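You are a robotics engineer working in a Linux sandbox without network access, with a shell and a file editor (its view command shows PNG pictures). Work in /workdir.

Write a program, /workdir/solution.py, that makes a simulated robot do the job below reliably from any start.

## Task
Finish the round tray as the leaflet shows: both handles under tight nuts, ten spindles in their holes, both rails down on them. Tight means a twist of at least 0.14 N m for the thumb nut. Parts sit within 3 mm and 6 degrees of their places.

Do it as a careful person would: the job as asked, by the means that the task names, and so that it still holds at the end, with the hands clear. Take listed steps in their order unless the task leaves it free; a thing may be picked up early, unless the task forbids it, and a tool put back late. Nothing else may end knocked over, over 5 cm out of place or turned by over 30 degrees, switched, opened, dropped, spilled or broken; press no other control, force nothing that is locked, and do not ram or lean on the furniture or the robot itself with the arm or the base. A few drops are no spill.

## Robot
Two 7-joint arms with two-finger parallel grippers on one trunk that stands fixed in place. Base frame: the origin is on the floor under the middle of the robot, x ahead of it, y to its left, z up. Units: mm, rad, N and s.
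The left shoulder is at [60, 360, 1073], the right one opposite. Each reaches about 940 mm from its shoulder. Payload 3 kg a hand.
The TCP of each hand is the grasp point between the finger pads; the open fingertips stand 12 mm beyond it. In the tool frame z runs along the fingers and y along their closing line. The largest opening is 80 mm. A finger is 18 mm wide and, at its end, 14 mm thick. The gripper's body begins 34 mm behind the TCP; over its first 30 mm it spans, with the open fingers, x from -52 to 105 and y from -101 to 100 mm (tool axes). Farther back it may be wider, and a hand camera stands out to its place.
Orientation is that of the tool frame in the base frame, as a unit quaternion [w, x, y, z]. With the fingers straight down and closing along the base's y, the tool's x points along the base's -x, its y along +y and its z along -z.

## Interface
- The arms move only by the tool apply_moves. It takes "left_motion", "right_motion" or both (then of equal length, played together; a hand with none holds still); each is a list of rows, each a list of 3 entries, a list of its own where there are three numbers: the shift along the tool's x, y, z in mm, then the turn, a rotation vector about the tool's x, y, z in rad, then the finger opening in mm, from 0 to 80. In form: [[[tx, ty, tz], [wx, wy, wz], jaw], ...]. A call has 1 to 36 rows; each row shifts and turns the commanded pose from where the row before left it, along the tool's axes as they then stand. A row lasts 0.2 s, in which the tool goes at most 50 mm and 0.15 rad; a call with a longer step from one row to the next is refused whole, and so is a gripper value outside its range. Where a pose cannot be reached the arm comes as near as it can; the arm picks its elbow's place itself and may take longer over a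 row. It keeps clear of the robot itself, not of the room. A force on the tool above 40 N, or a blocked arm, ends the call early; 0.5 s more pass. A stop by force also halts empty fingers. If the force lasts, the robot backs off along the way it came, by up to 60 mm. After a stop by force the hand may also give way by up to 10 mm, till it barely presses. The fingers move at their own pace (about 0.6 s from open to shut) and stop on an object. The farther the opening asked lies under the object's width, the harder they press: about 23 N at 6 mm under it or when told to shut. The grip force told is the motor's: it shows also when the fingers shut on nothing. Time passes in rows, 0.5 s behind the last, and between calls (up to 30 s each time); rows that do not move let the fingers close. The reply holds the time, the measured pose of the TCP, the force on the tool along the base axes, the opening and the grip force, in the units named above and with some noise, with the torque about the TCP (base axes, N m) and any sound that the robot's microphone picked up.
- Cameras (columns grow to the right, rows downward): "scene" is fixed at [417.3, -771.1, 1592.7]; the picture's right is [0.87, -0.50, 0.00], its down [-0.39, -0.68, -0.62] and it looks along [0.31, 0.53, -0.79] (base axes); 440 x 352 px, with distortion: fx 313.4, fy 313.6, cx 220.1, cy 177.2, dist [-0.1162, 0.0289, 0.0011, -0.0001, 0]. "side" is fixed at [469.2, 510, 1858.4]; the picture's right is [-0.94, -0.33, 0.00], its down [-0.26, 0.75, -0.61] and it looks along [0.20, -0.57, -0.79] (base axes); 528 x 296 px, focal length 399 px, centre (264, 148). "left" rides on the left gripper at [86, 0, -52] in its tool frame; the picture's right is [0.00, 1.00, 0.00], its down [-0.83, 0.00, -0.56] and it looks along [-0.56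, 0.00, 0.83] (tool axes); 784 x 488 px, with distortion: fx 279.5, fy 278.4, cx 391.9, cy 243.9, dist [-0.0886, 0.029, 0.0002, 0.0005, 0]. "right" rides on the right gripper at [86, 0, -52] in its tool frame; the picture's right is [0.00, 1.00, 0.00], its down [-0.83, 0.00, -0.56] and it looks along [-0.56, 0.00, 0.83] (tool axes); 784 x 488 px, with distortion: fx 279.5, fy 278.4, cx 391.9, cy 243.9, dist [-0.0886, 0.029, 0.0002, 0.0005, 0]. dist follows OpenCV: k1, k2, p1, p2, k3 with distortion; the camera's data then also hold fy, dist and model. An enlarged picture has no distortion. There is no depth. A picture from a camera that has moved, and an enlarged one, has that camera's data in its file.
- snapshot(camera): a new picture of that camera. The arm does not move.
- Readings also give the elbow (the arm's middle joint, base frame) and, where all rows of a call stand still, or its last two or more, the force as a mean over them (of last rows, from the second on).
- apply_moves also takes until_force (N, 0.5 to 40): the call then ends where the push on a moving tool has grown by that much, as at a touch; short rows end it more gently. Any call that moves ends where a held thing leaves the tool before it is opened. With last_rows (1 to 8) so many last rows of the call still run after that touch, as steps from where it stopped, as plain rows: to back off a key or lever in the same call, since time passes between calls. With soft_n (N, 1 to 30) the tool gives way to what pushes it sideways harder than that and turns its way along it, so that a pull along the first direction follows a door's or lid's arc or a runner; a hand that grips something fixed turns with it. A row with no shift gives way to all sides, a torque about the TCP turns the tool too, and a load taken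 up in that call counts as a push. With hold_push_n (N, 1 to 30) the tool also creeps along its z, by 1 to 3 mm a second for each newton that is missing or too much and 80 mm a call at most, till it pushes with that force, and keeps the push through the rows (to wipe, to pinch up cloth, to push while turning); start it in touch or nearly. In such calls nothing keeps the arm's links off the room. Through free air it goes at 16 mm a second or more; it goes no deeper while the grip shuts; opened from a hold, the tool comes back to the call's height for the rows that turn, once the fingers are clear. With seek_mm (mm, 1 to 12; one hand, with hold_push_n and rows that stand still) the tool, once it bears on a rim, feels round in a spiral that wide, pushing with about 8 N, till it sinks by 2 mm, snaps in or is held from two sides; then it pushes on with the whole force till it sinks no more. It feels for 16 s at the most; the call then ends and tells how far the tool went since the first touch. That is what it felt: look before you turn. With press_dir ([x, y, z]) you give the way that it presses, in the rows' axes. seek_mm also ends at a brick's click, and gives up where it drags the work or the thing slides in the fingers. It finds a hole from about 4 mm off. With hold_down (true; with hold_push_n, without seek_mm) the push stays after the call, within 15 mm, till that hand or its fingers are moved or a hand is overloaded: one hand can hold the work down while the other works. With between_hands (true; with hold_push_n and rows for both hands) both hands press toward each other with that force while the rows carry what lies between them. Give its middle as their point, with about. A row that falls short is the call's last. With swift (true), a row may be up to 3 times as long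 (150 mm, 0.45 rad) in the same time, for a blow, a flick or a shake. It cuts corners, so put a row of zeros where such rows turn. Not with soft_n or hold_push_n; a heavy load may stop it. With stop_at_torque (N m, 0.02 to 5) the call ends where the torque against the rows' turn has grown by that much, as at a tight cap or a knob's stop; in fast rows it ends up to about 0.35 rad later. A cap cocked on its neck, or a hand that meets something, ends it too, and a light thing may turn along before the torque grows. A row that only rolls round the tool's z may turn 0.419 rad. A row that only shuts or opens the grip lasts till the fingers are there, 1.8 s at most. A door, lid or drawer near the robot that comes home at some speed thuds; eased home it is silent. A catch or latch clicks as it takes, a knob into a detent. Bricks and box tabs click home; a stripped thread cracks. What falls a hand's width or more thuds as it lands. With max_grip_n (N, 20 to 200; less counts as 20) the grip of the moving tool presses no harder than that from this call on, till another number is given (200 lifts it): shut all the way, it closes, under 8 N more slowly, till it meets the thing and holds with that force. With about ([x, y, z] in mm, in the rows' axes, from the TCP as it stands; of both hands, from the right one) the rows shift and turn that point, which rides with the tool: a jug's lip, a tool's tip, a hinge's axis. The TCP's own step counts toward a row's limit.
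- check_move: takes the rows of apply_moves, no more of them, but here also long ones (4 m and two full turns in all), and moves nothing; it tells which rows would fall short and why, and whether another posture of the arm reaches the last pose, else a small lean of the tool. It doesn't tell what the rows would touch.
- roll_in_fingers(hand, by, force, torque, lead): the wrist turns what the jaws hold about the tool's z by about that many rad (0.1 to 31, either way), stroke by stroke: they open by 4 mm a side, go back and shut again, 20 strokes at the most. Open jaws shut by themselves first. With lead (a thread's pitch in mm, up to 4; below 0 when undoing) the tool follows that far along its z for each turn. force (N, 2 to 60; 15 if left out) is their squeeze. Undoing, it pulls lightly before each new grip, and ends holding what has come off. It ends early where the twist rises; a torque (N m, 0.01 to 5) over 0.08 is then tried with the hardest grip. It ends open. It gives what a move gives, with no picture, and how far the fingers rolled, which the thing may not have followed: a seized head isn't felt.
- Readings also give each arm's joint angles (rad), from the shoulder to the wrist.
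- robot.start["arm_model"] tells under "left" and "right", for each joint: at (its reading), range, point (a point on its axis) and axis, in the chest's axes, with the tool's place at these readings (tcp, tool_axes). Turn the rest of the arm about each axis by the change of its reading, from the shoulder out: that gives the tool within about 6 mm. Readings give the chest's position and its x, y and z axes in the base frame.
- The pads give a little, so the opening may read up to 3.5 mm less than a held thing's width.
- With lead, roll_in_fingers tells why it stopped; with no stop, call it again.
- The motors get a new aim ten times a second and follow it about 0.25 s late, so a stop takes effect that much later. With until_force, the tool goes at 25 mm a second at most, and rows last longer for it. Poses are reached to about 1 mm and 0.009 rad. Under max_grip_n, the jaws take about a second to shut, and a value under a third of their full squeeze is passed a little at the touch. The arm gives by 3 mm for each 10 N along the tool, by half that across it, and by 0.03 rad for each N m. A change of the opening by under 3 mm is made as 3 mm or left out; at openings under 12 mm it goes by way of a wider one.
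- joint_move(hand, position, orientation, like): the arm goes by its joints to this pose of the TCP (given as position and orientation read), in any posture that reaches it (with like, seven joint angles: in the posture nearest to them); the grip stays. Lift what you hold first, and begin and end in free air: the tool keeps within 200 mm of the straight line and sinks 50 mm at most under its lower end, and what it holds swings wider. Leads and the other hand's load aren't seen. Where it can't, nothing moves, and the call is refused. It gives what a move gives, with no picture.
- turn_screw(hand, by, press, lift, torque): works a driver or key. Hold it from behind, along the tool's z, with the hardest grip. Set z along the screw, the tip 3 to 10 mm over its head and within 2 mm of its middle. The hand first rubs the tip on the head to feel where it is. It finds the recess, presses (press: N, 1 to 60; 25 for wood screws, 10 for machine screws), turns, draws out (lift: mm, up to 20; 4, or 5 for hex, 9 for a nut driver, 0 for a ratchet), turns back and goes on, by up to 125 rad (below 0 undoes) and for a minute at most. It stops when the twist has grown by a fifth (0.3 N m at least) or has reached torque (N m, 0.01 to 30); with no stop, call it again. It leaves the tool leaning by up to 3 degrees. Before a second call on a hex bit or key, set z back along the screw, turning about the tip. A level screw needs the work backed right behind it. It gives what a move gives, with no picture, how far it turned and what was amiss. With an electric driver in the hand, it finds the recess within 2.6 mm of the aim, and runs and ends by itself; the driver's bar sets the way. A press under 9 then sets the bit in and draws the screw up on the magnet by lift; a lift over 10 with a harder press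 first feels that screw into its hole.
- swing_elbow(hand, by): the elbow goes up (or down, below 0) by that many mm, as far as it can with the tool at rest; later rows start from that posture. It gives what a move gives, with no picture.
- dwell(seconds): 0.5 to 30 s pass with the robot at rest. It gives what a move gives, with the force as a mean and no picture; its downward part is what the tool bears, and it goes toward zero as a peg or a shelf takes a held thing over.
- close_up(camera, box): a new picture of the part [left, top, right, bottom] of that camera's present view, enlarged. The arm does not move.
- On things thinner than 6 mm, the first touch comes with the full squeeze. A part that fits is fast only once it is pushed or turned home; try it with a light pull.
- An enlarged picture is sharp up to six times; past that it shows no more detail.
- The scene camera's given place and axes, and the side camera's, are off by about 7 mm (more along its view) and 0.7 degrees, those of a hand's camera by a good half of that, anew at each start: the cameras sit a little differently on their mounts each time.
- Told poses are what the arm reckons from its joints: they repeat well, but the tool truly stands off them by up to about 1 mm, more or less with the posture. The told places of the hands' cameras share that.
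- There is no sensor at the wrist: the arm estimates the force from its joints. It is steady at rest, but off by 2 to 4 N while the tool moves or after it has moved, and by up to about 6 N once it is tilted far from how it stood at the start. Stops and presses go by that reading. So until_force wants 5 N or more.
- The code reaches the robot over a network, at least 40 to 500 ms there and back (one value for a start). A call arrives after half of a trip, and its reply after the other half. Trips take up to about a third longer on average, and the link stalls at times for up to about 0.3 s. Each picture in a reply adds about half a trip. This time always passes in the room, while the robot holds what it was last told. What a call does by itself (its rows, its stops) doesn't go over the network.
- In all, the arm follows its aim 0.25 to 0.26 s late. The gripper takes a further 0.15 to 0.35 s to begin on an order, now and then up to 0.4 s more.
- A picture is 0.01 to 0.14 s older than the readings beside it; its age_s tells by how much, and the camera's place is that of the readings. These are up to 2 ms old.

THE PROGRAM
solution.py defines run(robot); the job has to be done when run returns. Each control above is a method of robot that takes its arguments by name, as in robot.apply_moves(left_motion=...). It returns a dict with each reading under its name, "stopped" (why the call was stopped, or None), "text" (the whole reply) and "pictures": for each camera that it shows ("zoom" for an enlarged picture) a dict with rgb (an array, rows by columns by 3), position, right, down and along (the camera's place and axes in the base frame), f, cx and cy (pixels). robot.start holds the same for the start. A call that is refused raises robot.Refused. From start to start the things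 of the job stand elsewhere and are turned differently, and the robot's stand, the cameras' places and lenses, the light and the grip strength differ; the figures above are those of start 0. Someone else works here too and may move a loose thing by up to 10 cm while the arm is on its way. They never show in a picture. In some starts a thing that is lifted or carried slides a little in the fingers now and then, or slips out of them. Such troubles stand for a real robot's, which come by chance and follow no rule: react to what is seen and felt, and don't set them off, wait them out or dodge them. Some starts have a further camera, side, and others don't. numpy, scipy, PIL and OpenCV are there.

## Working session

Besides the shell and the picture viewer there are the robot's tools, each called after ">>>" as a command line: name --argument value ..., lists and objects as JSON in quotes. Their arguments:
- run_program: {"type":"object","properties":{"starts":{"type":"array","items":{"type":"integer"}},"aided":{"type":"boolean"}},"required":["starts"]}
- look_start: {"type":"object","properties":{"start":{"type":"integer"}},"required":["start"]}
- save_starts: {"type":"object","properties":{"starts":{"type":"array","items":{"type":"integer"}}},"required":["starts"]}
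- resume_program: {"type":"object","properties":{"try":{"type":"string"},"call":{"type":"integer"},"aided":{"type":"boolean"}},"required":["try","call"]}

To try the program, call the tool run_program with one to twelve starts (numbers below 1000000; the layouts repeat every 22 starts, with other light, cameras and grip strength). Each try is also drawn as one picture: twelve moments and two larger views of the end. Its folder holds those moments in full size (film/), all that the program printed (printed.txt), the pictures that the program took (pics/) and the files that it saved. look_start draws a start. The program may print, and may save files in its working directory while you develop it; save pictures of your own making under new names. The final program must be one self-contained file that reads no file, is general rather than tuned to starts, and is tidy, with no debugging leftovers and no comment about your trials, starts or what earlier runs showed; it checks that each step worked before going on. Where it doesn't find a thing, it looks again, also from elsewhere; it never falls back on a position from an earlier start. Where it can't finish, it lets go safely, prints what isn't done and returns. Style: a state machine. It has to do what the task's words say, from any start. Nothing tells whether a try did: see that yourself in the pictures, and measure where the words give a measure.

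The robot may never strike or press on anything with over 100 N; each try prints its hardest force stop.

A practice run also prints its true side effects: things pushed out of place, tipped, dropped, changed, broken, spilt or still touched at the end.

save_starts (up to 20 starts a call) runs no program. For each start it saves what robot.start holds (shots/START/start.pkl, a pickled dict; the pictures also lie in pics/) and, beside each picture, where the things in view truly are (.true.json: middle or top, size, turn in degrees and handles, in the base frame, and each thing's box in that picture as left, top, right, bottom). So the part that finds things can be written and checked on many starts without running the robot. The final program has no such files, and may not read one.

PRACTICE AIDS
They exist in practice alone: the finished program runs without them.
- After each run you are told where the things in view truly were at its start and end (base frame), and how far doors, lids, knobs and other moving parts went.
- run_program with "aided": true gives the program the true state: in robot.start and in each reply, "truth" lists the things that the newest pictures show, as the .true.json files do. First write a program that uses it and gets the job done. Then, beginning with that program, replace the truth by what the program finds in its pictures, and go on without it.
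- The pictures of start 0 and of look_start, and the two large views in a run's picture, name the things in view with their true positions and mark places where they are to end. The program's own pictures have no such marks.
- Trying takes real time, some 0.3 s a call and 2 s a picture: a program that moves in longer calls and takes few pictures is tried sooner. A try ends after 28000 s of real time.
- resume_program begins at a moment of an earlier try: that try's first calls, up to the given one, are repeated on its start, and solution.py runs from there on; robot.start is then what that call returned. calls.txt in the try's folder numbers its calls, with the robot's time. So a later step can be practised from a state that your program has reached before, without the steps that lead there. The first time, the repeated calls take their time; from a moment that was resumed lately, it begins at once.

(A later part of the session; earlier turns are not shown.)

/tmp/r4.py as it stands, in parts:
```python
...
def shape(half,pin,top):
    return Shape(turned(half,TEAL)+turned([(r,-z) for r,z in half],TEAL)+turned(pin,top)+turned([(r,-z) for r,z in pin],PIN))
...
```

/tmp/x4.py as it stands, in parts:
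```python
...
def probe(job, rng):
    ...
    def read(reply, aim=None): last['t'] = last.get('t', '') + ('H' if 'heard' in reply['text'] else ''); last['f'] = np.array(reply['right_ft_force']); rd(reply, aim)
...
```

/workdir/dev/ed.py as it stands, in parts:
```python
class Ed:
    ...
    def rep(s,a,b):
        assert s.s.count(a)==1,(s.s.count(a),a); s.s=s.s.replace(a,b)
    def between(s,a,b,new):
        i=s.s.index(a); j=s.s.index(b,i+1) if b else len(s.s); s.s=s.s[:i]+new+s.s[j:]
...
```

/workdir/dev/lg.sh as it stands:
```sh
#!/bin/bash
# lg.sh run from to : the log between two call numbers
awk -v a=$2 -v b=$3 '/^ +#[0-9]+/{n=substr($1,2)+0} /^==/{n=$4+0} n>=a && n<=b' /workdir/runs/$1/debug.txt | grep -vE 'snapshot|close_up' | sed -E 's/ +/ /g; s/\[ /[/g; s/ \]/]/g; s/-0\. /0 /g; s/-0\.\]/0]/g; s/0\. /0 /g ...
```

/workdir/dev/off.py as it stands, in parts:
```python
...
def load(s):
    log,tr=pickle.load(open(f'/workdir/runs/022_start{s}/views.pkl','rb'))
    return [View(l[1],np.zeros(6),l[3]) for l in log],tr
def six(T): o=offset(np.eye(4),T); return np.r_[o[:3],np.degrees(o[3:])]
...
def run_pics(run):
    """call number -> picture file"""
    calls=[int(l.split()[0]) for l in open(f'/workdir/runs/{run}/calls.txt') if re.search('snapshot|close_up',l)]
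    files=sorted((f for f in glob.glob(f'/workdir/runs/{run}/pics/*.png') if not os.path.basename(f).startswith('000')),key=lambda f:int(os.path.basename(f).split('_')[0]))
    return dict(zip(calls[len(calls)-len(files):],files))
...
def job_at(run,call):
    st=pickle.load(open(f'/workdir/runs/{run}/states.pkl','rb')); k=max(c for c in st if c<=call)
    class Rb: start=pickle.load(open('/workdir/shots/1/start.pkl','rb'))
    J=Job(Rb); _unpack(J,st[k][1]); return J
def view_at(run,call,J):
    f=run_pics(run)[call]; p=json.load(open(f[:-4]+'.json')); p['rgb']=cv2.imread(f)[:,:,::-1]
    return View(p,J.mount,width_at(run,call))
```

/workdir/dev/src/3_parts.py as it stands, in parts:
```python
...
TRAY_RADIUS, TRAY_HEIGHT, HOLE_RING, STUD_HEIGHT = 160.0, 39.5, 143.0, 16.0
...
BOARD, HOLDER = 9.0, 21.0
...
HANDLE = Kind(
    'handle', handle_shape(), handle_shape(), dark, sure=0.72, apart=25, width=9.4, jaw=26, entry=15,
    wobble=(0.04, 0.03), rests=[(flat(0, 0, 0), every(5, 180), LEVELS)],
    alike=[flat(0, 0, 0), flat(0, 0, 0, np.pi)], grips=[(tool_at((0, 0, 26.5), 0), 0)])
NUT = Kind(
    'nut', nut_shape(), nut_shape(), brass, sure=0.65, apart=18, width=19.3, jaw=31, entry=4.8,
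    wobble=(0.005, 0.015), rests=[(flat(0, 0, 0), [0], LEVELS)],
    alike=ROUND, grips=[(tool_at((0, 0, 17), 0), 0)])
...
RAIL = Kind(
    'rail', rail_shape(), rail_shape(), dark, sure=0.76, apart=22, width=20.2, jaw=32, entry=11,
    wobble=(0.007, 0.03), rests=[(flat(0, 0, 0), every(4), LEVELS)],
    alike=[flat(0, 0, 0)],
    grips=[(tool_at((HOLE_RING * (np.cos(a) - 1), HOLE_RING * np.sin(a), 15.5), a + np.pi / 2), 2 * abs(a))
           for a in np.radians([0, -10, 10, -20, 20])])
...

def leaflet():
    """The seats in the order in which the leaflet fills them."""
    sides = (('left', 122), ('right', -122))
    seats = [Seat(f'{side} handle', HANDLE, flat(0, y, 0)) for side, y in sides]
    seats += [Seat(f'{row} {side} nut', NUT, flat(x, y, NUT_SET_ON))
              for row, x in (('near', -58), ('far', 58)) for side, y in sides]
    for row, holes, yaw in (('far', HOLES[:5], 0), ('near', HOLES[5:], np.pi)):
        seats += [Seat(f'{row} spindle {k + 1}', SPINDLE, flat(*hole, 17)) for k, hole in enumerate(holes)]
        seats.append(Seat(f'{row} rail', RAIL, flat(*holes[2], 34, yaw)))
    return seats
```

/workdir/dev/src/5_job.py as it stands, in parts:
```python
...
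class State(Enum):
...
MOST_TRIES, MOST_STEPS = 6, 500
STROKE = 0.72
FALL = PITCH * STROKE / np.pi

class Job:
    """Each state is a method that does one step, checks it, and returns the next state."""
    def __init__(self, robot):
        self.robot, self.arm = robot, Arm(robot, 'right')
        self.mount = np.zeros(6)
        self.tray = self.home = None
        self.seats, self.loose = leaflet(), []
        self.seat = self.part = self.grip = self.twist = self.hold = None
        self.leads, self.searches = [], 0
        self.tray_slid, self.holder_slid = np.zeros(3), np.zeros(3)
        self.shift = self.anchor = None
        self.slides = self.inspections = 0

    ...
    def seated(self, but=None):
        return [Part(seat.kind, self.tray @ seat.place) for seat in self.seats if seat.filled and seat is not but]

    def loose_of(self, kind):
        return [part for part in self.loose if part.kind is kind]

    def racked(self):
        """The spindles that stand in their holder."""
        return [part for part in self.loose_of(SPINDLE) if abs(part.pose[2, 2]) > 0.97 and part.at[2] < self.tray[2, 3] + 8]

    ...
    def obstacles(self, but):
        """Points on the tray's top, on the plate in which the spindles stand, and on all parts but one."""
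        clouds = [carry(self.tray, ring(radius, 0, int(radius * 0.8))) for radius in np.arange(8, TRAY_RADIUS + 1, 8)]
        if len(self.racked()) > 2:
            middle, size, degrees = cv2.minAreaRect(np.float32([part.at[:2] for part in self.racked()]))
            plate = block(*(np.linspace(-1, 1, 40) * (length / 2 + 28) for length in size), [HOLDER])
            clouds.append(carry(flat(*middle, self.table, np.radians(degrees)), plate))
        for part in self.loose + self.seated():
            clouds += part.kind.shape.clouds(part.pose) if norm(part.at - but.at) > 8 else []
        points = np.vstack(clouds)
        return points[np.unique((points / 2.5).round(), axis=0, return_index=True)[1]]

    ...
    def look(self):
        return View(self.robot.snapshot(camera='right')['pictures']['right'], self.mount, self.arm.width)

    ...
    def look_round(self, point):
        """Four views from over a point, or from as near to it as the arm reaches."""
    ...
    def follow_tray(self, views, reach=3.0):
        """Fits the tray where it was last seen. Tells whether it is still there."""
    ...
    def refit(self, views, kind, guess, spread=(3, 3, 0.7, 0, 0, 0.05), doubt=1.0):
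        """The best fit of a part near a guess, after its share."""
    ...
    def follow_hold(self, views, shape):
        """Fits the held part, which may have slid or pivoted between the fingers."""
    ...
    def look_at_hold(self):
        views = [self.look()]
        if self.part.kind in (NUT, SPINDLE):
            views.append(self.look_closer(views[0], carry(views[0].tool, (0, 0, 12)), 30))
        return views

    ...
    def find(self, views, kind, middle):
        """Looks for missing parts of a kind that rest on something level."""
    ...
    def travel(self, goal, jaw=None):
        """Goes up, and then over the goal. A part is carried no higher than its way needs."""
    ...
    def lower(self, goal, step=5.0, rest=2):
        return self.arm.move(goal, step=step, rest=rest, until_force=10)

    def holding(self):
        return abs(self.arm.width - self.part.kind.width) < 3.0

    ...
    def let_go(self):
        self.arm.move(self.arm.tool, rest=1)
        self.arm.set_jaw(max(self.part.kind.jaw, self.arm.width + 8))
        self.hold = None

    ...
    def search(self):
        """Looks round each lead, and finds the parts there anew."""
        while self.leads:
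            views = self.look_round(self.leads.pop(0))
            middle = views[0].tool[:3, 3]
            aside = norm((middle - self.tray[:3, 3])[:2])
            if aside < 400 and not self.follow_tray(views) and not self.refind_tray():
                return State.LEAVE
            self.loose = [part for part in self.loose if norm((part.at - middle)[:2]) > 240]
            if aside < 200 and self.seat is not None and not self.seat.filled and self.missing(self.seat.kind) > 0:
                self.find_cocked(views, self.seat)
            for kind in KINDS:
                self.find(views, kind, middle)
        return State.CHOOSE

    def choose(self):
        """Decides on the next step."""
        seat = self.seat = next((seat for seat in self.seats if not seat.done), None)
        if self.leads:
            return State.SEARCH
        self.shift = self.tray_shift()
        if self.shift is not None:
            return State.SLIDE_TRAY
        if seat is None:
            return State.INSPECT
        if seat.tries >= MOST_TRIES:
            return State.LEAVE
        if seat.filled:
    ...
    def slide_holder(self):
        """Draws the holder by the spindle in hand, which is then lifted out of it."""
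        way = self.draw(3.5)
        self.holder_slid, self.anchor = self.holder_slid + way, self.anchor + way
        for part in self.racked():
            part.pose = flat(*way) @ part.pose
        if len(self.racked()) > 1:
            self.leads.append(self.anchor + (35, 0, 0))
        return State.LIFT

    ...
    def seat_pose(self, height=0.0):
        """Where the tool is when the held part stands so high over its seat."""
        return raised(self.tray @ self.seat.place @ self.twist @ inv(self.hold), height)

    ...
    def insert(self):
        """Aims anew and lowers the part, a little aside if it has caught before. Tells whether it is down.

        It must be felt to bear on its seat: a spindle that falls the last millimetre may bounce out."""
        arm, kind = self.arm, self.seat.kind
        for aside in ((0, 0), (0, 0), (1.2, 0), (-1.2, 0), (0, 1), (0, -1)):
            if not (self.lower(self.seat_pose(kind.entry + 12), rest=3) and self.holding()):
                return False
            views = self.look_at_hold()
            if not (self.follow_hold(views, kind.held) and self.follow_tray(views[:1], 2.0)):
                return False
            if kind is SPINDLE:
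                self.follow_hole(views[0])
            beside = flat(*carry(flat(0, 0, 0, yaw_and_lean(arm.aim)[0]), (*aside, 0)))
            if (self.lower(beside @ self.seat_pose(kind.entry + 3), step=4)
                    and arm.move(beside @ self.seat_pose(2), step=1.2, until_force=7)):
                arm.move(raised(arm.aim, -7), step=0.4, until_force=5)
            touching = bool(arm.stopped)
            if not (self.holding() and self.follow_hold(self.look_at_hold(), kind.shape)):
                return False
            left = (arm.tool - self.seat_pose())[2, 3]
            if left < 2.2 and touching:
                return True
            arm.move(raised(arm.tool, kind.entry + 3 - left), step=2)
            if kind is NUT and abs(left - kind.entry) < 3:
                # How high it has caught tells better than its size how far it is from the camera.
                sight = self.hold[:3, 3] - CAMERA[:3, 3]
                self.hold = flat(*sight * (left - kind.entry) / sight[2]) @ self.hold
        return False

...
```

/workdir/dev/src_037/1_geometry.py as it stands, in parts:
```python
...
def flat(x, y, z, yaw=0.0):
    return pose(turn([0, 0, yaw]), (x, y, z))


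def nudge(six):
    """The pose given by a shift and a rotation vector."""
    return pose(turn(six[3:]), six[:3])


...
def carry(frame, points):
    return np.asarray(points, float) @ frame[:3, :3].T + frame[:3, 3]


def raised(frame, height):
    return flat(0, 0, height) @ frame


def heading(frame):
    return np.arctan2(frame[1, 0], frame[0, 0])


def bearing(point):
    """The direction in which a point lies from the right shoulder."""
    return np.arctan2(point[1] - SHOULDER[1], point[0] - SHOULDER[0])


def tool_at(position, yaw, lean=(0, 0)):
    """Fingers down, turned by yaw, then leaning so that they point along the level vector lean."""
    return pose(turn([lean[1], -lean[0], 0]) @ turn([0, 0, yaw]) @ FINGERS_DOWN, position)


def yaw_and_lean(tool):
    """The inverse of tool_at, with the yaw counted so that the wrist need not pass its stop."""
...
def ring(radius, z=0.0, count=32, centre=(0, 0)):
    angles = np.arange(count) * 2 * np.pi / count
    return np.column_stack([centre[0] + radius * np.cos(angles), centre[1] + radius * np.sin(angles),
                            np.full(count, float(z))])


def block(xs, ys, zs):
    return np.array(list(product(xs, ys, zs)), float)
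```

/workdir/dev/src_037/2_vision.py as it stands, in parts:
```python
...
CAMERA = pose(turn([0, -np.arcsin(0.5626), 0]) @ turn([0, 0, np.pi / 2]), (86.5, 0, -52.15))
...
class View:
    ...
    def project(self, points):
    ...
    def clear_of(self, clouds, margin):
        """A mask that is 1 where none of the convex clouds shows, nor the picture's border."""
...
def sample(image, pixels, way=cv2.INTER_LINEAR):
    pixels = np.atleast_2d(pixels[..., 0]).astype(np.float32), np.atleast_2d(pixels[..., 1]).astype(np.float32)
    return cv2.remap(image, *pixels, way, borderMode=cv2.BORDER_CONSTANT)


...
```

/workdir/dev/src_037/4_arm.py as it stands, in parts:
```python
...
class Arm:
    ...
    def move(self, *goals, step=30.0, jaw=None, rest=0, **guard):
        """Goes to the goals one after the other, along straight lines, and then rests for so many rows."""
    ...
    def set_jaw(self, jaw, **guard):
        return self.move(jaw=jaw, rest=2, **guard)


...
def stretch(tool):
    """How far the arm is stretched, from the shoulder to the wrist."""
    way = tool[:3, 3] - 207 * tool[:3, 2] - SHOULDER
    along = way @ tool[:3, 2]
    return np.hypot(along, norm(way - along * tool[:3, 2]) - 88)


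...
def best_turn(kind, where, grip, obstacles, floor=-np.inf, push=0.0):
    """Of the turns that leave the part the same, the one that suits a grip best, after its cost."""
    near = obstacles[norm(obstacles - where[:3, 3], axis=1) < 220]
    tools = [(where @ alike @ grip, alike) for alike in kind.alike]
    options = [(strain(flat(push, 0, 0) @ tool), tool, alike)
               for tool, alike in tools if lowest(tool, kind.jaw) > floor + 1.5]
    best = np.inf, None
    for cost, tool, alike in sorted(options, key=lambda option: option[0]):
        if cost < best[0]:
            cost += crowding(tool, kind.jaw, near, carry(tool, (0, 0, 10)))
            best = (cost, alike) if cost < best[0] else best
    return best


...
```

```bash
cd /workdir && dev/lg.sh 038_start29 235 241 150; cat > /tmp/pr.py <<'E'
exec(open('/workdir/dev/off.py').read())
R=[x for f in sorted(glob.glob('/workdir/runs/038_*/probe.pkl')) for x in pickle.load(open(f,'rb'))]
print(len(R), R[0][4].keys())
seen=set()
for x in R:
    t=re.sub(r'[\d.]+','#',x[4]['text'])[:60]
    if t not in seen and len(seen)<4: seen.add(t); print(x[0],round(x[1],2),x[2],{k:str(v)[:420] for k,v in x[4].items()})
s=pickle.load(open('/workdir/shots/1/start.pkl','rb')); print(s['arm_model']['right'])
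E
python3 /tmp/pr.py
```

```text
 fit tray v4 r3.0 0.97 [761.7 -270.1 759.7] d [0.1 0 0 0 0 -0.1]
 marks 0.97
 loose h(764,-613,729) h(767,-658,729) r(759,-539,729) n(544,69,729) n(543,18,729) n(544,-33,729) n(548,120,729) s(596,107,758) s(703,-24,758) s(651,1
== CHOOSE call 235 t455 cpu31 
== PICK call 235 t455 cpu31 near left nut try0
 #236 t463 n31 [543.3 -32.7 867.] y2.09 [0 0] f [-0.6 2.1 -1.] w 31.0 
 fit nut v1 r4.0 0.97 [543.9 -32.5 728.7] d [0.3 0.3 -0.1 0 0 0]
 #238 t468 n21 [544.1 -32.2 776.5] y2.09 [0 0.01] f [-1. 0.9 -0.5] w 31.0 
 fit nut v1 r4.0 0.85 [543.5 -31.9 728.9] d [-0.4 0.6 0.2 0 0 -0.1]
 #240 t470 n3 [543.7 -32.2 765.9] y2.09 [0 0] f [-1.1 1.5 -0.1] w 31.0 
 #241 t472 n7 [544. -30.8 753.4] y2.09 [0 0] f [-0.5 1. 0.7] w 31.0 STOP row 6 : the force on the tool changed by as much as was asked; the commanded 
== SEARCH call 241 t472 cpu31 near left nut try1
700 dict_keys(['stopped', 'text', 'every row is in reach'])
[ 760. -580.  745.] -2.1 -0.6 {'stopped': 'None', 'text': 'every row is in reach', 'every row is in reach': ''}
[ 630. -360.  800.] 3.63 -1.5 {'stopped': 'None', 'text': 'right hand would fall short: row 21, 22, 23, 24, 25, 26, 27 (row 21: the arm is stretched; short by 3.0 mm and 0.052 rad; no clear posture reaches the last pose from here; it does with the tool turned by [0.157, -0.332, 0.367] rad about the base axes)', 'right hand would fall short': 'row 21, 22, 23, 24, 25, 26, 27 (row 21: the arm is stretched; short by 3.0 mm and 0.052 rad; no clear posture reaches the last pose from here; it does with the tool turned by [0.157, -0.332, 0.367] rad about the base axes)'}
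[ 610. -270.  800.] 0.26 -1.2 {'stopped': 'None', 'text': 'right hand would fall short: row 24, 25, 26, 27 (row 24: joint 2, 5 at its end (1 is at the shoulder); short by 5.0 mm and 0.087 rad; no clear posture reaches the last pose from here; it does with the tool turned by [-0.087, -0.017, -0.244] rad about the base axes)', 'right hand would fall short': 'row 24, 25, 26, 27 (row 24: joint 2, 5 at its end (1 is at the shoulder); short by 5.0 mm and 0.087 rad; no clear posture reaches the last pose from here; it does with the tool turned by [-0.087, -0.017, -0.244] rad about the base axes)'}
[ 630. -180.  800.] 3.54 -1.5 {'stopped': 'None', 'text': 'right hand would fall short: row 17, 18, 19, 20, 21, 22, 23, 24, 25, 26, 27 (row 17: the arm is stretched; short by 5.0 mm and 0.105 rad; no clear posture reaches the last pose from here)', 'right hand would fall short': 'row 17, 18, 19, 20, 21, 22, 23, 24, 25, 26, 27 (row 17: the arm is stretched; short by 5.0 mm and 0.105 rad; no clear posture reaches the last pose from here)'}
{'at': [0.04241, -0.13282, 0.08081, 2.45027, 0.01484, 0.82432, 0.1124], 'range': [[-2.86234, 2.86234], [-1.72788, 1.72788], [-2.86234, 2.86234], [0.10472, 3.03687], [-2.86234, 2.86234], [-0.57596, 3.12414], [-3.64774, 2.07694]], 'point': [[60.0, -360.0, 0.0], [60.0, -360.0, 0.0], [18.2, -361.8, 313.2], [99.3, -351.7, 324.1], [434.8, -312.6, 123.7], [434.8, -312.6, 123.7], [522.2, -302.7, 16.6]], 'axis': [[0.0, 0.0, 1.0], [-0.0423, 0.9991, 0.0], [-0.1323, -0.0056, 0.9912], [-0.1221, 0.9925, -0.0107], [0.729, 0.0824, -0.6795], [-0.1121, 0.9937, 0.0002], [-0.0006, 0.0001, -1.0]], 'slides': [False, False, False, False, False, False, False], 'tcp': [522.2, -302.7, -83.4], 'tool_axes': [[-1.0, 0.0, 0.0006], [0.0, 1.0, 0.0001], [-0.0006, 0.0001, -1.0]]}
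```

```bash
cd /workdir && cat > /tmp/pr.py <<'E'
exec(open('/workdir/dev/off.py').read())
R=[x for f in sorted(glob.glob('/workdir/runs/038_*/probe.pkl')) for x in pickle.load(open(f,'rb'))]
tab={}; why={}
for at,yaw,m,goal,r in R:
    ok='every row' in r['text']; y,lean=yaw_and_lean(goal); d=(np.degrees(np.arctan2(lean[1],lean[0])-bearing(at))+180)%360-180
    st=stretch(goal); 
    if st>706: why.setdefault('far',[]).append(ok); continue
    k=(m,int((d+195)//30)%12); tab.setdefault(k,[]).append(ok)
    if not ok:
        w=re.search(r'row \d+: ([^;]*)',r['text']); w=w[1][:26] if w else r['text'][:30]; why.setdefault(w,[]).append((m,int(d),round(y-bearing(at),1),int(st)))
print('dir  ',*['%5d'%(k*30-180) for k in range(12)])
for m in (-1.5,-1.2,-1.0,-0.6,0.6,0.9): print('%4.1f '%m,*['%2d/%-2d'%(sum(tab.get((m,k),[])),len(tab.get((m,k),[]))) for k in range(12)])
print('far',np.mean(why.pop('far')))
for w,v in why.items(): print(w,len(v),v[:7])
g=tool_at((0,0,0),0)@nudge([0,0,0,0,-1,0]); print('m=-1: camera z',carry(g,CAMERA[:3,3]))
E
python3 /tmp/pr.py
```

```text
dir    -180  -150  -120   -90   -60   -30     0    30    60    90   120   150
-1.5   0/0   0/0   1/1   7/9   1/10  3/10  3/8  19/19 17/17  6/6   4/4   0/0 
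-1.2   0/0   0/0   1/1   8/8   8/8   6/7   5/14  7/7  11/11  3/3   3/3   2/2 
-1.0   2/2   2/2   3/3   6/6  14/14 16/17 10/10 12/12  4/4   5/5   8/8   6/6 
-0.6   3/3   0/0   5/5  11/11  9/9  11/11 11/11  6/6  18/18 10/10  9/9  10/10
 0.6   5/5   6/6  11/11  4/4   9/9   8/8  14/14  7/7   3/3  10/10 11/11  4/4 
 0.9   2/2   2/2   4/4   7/7  15/15 11/11 11/11  4/4   3/3  13/13  8/8   5/5 
far 0.09836065573770492
joint 2, 5 at its end (1 i 2 [(np.float64(-1.2), 5, np.float64(0.1), 409), (np.float64(-1.5), 0, np.float64(-0.0), 622)]
joint 5, 7 at its end (1 i 16 [(np.float64(-1.2), -9, np.float64(-0.2), 597), (np.float64(-1.5), -50, np.float64(-0.9), 513), (np.float64(-1.5), -37, np.float64(-0.7), 600), (np.float64(-1.5), -14, np.float64(-0.2), 432), (np.float64(-1.2), -8, np.float64(-0.2), 549), (np.float64(-1.5), -45, np.float64(-0.8), 648), (np.float64(-1.2), -8, np.float64(-0.2), 417)]
joint 2, 7 at its end (1 i 8 [(np.float64(-1.5), -57, np.float64(-1.0), 598), (np.float64(-1.5), -72, np.float64(-1.3), 642), (np.float64(-1.5), -76, np.float64(-1.3), 691), (np.float64(-1.5), -72, np.float64(-1.3), 679), (np.float64(-1.5), -79, np.float64(-1.4), 700), (np.float64(-1.5), -67, np.float64(-1.2), 557), (np.float64(-1.5), -50, np.float64(-0.9), 450)]
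joint 2, 6 at its end (1 i 2 [(np.float64(-1.5), -27, np.float64(-0.5), 590), (np.float64(-1.5), -20, np.float64(-0.4), 587)]
joint 5 at its end (1 is a 6 [(np.float64(-1.5), 9, np.float64(0.2), 395), (np.float64(-1.2), 0, np.float64(-0.0), 424), (np.float64(-1.2), -2, np.float64(-0.0), 640), (np.float64(-1.2), 6, np.float64(0.1), 419), (np.float64(-1.5), 0, np.float64(-0.0), 590), (np.float64(-1.2), 3, np.float64(0.1), 424)]
m=-1: camera z [-90.62   0.   -44.61]
```

```bash
cd /workdir && cat > /tmp/b1.py <<'E'
exec(open('/workdir/dev/off.py').read())
def ortho(views,frame,z,xs,ys,px=2):
    X,Y=np.meshgrid(np.arange(*xs,1/px),np.arange(*ys,1/px)); pts=carry(frame,np.dstack([X,Y,0*X])); pts[...,2]=z
    tot=0;w=0
    for v in views:
        p=v.project(pts); m=sample(v.clear_of(v.fingers,3),p,cv2.INTER_NEAREST)[...,None]*1.0; r=pts-v.told[:3,3]; m=m*(np.clip(-r[...,2]/norm(r,axis=-1)-.45,0,1)**2)[...,None]
        tot=tot+m*sample(v.rgb,p); w=w+m
    im=(tot/np.maximum(w,1e-6))[...,::-1].astype(np.uint8).copy()
    for x in range(-200,201,50):
        if xs[0]<=x<xs[1]: c=int((x-xs[0])*px); cv2.line(im,(c,0),(c,10),(0,0,255)); cv2.putText(im,str(x),(c+2,20),0,.4,(0,0,255))
        if ys[0]<=x<ys[1]: c=int((x-ys[0])*px); cv2.line(im,(0,c),(10,c),(0,0,255)); cv2.putText(im,str(x),(12,c+4),0,.4,(0,0,255))
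    return im
run='037_start41'; J=job_at(run,35); P=[c for c in run_pics(run) if 19<c<=35]; V=[view_at(run,c,J) for c in P]
sp=np.float32([p.at[:2] for p in J.racked()]); print(cv2.minAreaRect(sp))
mid,size,deg=cv2.minAreaRect(sp); yaw=np.radians((deg+45)%90-45); H=flat(*mid,0,yaw)
rails=J.loose_of(RAIL); print([six(p.pose) for p in rails+J.loose_of(HANDLE)])
Rr=max(rails,key=lambda p:p.at[1]).pose; Rr=flat(*Rr[:2,3],0,heading(Rr))
a=ortho(V[:4],H,J.table+9,(-190,150),(-140,140)); b=ortho(V[:4],H,J.table+21,(-190,150),(-140,140)); c=ortho(V[4:],Rr,J.table+9,(-240,100),(-160,160))
cv2.imwrite('/tmp/b1.png',np.vstack([np.hstack([a,b]),np.hstack([c,np.zeros_like(c)])])[:, :])
im=cv2.imread('/tmp/b1.png'); e=cv2.imread('/workdir/runs/037_start37/film/'+sorted(os.listdir('/workdir/runs/037_start37/film'))[0]); print(e.shape,os.listdir('/workdir/runs/037_start37/film'))
cal=[c for c in run_pics(run) if 5<c<=19][-3:]; t=cv2.imread(run_pics(run)[cal[1]]); im[560:560+424,680:1360]=cv2.resize(t,(680,424)); cv2.imwrite('/tmp/b1.png',im)
E
python3 /tmp/b1.py
```

```text
((792.204833984375, 41.563812255859375), (164.74488830566406, 129.9850311279297), 7.365387439727783)
[array([ 790.61, -531.19,  728.18,    0.  ,    0.  ,   89.4 ]), array([ 791.13, -479.14,  728.14,    0.  ,    0.  ,   89.39]), array([ 789.81, -605.29,  728.47,   -0.  ,    0.  ,   -0.63]), array([ 789.25, -650.32,  728.46,    0.  ,    0.  ,   -0.62])]
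(400, 640, 3) ['03_168s.png', '04_241s.png', '10_1529s.png', '01_41s.png', '00_0s.png', '02_116s.png', '07_841s.png', '11_1764s.png', '06_596s.png', '09_1238s.png', '08_1048s.png', '05_372s.png']
```

View /tmp/b1.png

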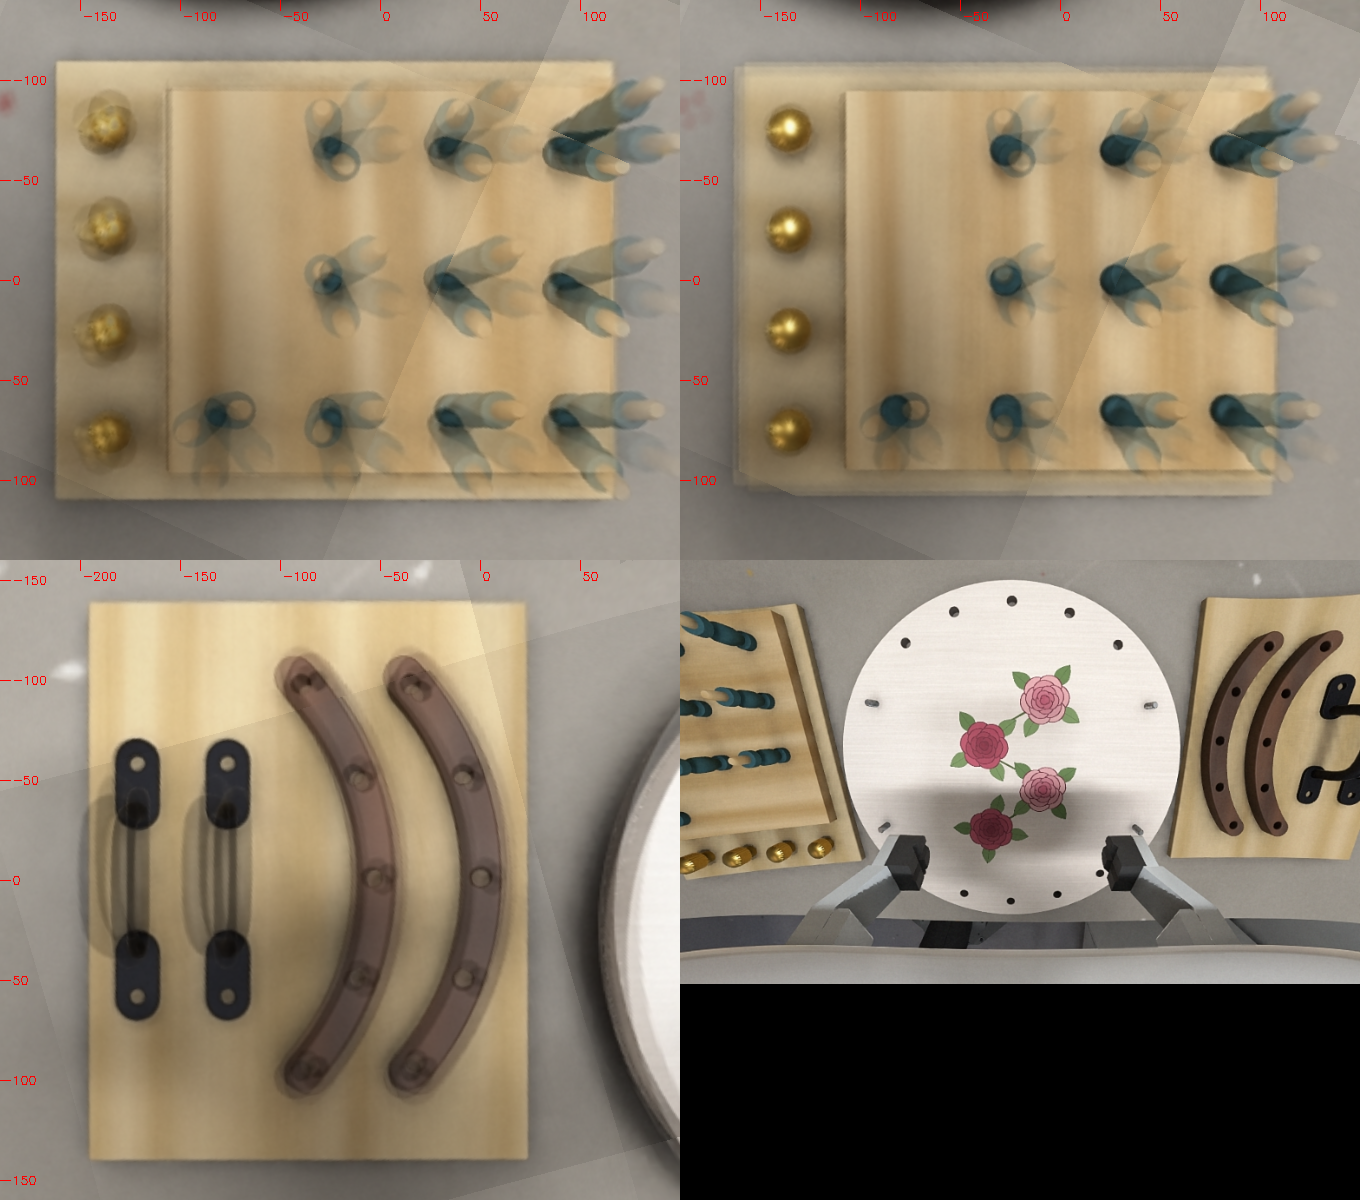

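```bash
cd /workdir && cat > /tmp/e2.py <<'E'
exec(open('/workdir/dev/ed.py').read())
with Ed('src/3_parts.py') as e:
    e.rep('''def leaflet():''','''def board_under(points, margins, height):
    """Points on the top of an oblong board that stands out by two margins round some things, the long way first."""
    middle, size, degrees = cv2.minAreaRect(np.float32(points)[:, :2])
    halves = np.array(size) / 2 + (margins if size[0] > size[1] else margins[::-1])
    top = block(*(np.linspace(-half, half, int(half / 2.5)) for half in halves), [height])
    return carry(flat(*middle, 0, np.radians(degrees)), top)


def leaflet():''')
with Ed('src/4_arm.py') as e:
    e.rep("near = obstacles[norm(obstacles - where[:3, 3], axis=1) < 220]","near = obstacles[(norm(obstacles - where[:3, 3], axis=1) < 220) & (obstacles[:, 2] > floor + 3)]")
with Ed('src/5_job.py') as e:
    e.rep("        self.seats, self.loose = leaflet(), []\n","        self.seats, self.loose = leaflet(), []\n        self.holder = self.board = np.zeros((0, 3))\n")
    e.between('''        """Points on the tray's top, on the plate''','''        for part in self.loose + self.seated():
            clouds +=''','''        """Points on the tops of the tray and the boards, and on all parts but one."""
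        clouds = [carry(self.tray, ring(radius, 0, int(radius * 0.8))) for radius in np.arange(8, TRAY_RADIUS + 1, 8)]
        clouds += [self.holder, self.board]
''')
    e.rep('''                self.find(views, kind, middle)
        return State.CHOOSE
''','''                self.find(views, kind, middle)
        self.note_boards()
        return State.CHOOSE

    def note_boards(self):
        """The outlines of the spindles' holder and of the other board follow from the parts laid out on them."""
        spindles, nuts = ([part.at for part in parts] for parts in (self.racked(), self.loose_of(NUT)))
        if len(spindles) > 7 and not len(self.holder):
            self.holder = np.vstack([board_under(spindles, (25, 30), self.table + HOLDER),
                                     board_under(spindles + nuts, (30, 35), self.table + BOARD)])
        others = self.loose_of(RAIL) + self.loose_of(HANDLE)
        if len(others) > 2 and not len(self.board):
            points = np.vstack([cloud for part in others for cloud in part.kind.shape.clouds(part.pose)])
            self.board = board_under(points, (30, 13), self.table + BOARD)
''')
    e.rep("self.holder_slid, self.anchor = self.holder_slid + way, self.anchor + way","self.holder, self.holder_slid, self.anchor = self.holder + way, self.holder_slid + way, self.anchor + way")
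    e.rep('''        It must be felt to bear on its seat: a spindle that falls the last millimetre may bounce out."""''','''        It must be felt to bear on its seat, as a spindle that falls the last millimetre may bounce out. Only a rail is
        let go just over its seat: pressed, it can make the spindles spring away."""''')
    e.rep('''            if (self.lower(beside @ self.seat_pose(kind.entry + 3), step=4)
                    and arm.move(beside @ self.seat_pose(2), step=1.2, until_force=7)):
                arm.move(raised(arm.aim, -7), step=0.4, until_force=5)
            touching = bool(arm.stopped)
''','''            free = (self.lower(beside @ self.seat_pose(kind.entry + 3), step=4)
                    and arm.move(beside @ self.seat_pose(2), step=1.2, until_force=5 if kind is RAIL else 7))
            if free and kind is RAIL:
                arm.move(beside @ self.seat_pose(RAIL_GAP), step=0.6, rest=1, until_force=5)
            elif free:
                arm.move(raised(arm.aim, -7), step=0.4, until_force=5)
            touching = bool(arm.stopped) or kind is RAIL
''')
    e.rep("STROKE = 0.72\n","RAIL_GAP, STROKE = 0.9, 0.72\n")
E
python3 /tmp/e2.py; cat > /tmp/x5.py <<'E'
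_out = open('cyc.txt', 'w'); PH = dict(p=0); DROPS = []
def out(*a): print(*a, file=_out, flush=True)
def cycles(job, rng):
    arm = job.arm; last = {}; rd = arm.read
    def read(reply, aim=None): last['t'] = last.get('t', '') + ('H' if 'heard' in reply['text'] else ''); last['f'] = np.array(reply['right_ft_force']); rd(reply, aim)
    arm.read = read; job.seat.filled = False
    def state():
        v = [job.look()]; t0 = job.tray; there = job.follow_tray(v); sh, T = job.refit(v, RAIL, job.tray @ job.seat.place, (1, 1, 2, .04, .04, .01))
        return there and sh > .7 and norm((T - job.tray @ job.seat.place)[:3, 3]) < 2.2 and norm((t0 - job.tray)[:2, 3]) < 1.5, T
    good, T = state(); out('first', good)
    for n in range(26 if good else 0):
        goal = flat(*T[:3, 3], heading(T)) @ job.twist @ job.grip; last['t'] = ''
        arm.move(goal, step=1, rest=2, jaw=26); arm.set_jaw(0, max_grip_n=20); job.hold = inv(job.grip)
        if not job.holding() or arm.stopped or last['t']: out('REGRIP', arm.stopped, last['t']); break
        gap = rng.choice([0.5, 1.2, 3.0])
        arm.move(raised(goal, 22), step=3, rest=2, max_grip_n=200)
        v = job.look_at_hold()
        if not (job.follow_hold(v, RAIL.held) and job.follow_tray(v, 2.0)): out('UNSEEN', last['t']); break
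        z0 = job.seat_pose()[2, 3]
        ok = arm.move(job.seat_pose(14), step=4, rest=2) and arm.move(job.seat_pose(max(2, gap)), step=1.2, until_force=5); z1 = arm.tool[2, 3] - z0
        if ok: arm.move(job.seat_pose(gap), step=0.6, rest=1, until_force=5)
        job.follow_hold(job.look_at_hold(), RAIL.held); z2 = (arm.tool - job.seat_pose())[2, 3]; c = last['t']
        if z2 > gap + 1.5 and job.holding(): out('CAUGHT %.1f' % z2); arm.move(raised(arm.tool, 8), step=2); job.insert(); z2 = (arm.tool - job.seat_pose())[2, 3]; gap = 0.9
        job.let_go(); good, T = state()
        out('G', gap, '%.1f %.1f' % (z1, z2), repr((c, last['t'])), 'ok' if good else 'BAD')
        if not good: break
    del arm.read; job.hold = None; arm.move(raised(arm.tool, 40), step=5, jaw=32, max_grip_n=200); job.seat.filled = True
_place = Job.place
def place(self):
    if self.seat.name.startswith(('near sp', 'near rail')): return _place(self)
    rng = PH['rng']; arm = self.arm; mv = arm.move; calls = []
    arm.move = lambda goal, **k: (calls.append((goal, k)), True)[1]
    self.travel(self.seat_pose()); del arm.move
    up, over = calls[0][0], calls[-1][0]; f = rng.uniform(-0.4, 1.1); jaw = self.part.kind.jaw + 10
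    if f < 0: mv(raised(arm.aim, (up - arm.aim)[2, 3] * (1 + 1.5 * f)), step=18); at = arm.tool[:3, 3]; arm.set_jaw(jaw)
    else:
        mv(up, step=18); a, b = (np.hstack([T[:3, 3], *yaw_and_lean(T)]) for T in (arm.aim, over)); p = a + min(f, 1) * 0.7 * (b - a)
        mv(tool_at(p[:3], p[3], p[4:])); at = arm.tool[:3, 3]; mv(over, jaw=jaw, rest=2)
    self.hold = None; c0 = _n['calls']; self.look_round(at)
    DROPS.append((self.seat.name, f, at, c0, _n['truth'])); pickle.dump(DROPS, open('drops.pkl', 'wb'))
    self.seat.done = True
    return State.CHOOSE
Job.place = place
Job.tray_shift = lambda self: None
def HOOK(job, state):
    if state is State.CHOOSE and PH['p'] == 0:
        PH['p'] = 1; PH['rng'] = np.random.default_rng(int(abs(job.mount[0]) * 1e6))
        job.seats = [job.seats[k] for k in (12, 13, 14, 15, 16, 17, 0, 1, 11, 6, 7, 8, 9, 10, 2, 3, 4, 5)]
        for s in job.seats[6:]:
            if s.place[0, 3] > 0: s.place[0, 3] -= 70
    if state is State.CHECK and job.seat.kind is RAIL:
        cycles(job, PH['rng']); job.seat.done = True
        return State.CHOOSE
    if state is State.CHOOSE and job.seat is not None and job.seat.tries > 1 and not job.seat.name.startswith('near sp'): job.seat.done = True
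    if state is State.CHOOSE and job.searches > 0: job.seat.done = True; job.searches = 0
    if state is State.INSPECT: return None
    return state
E
python3 dev/build.py dev /tmp/x5.py
```

```text
(no output)
```

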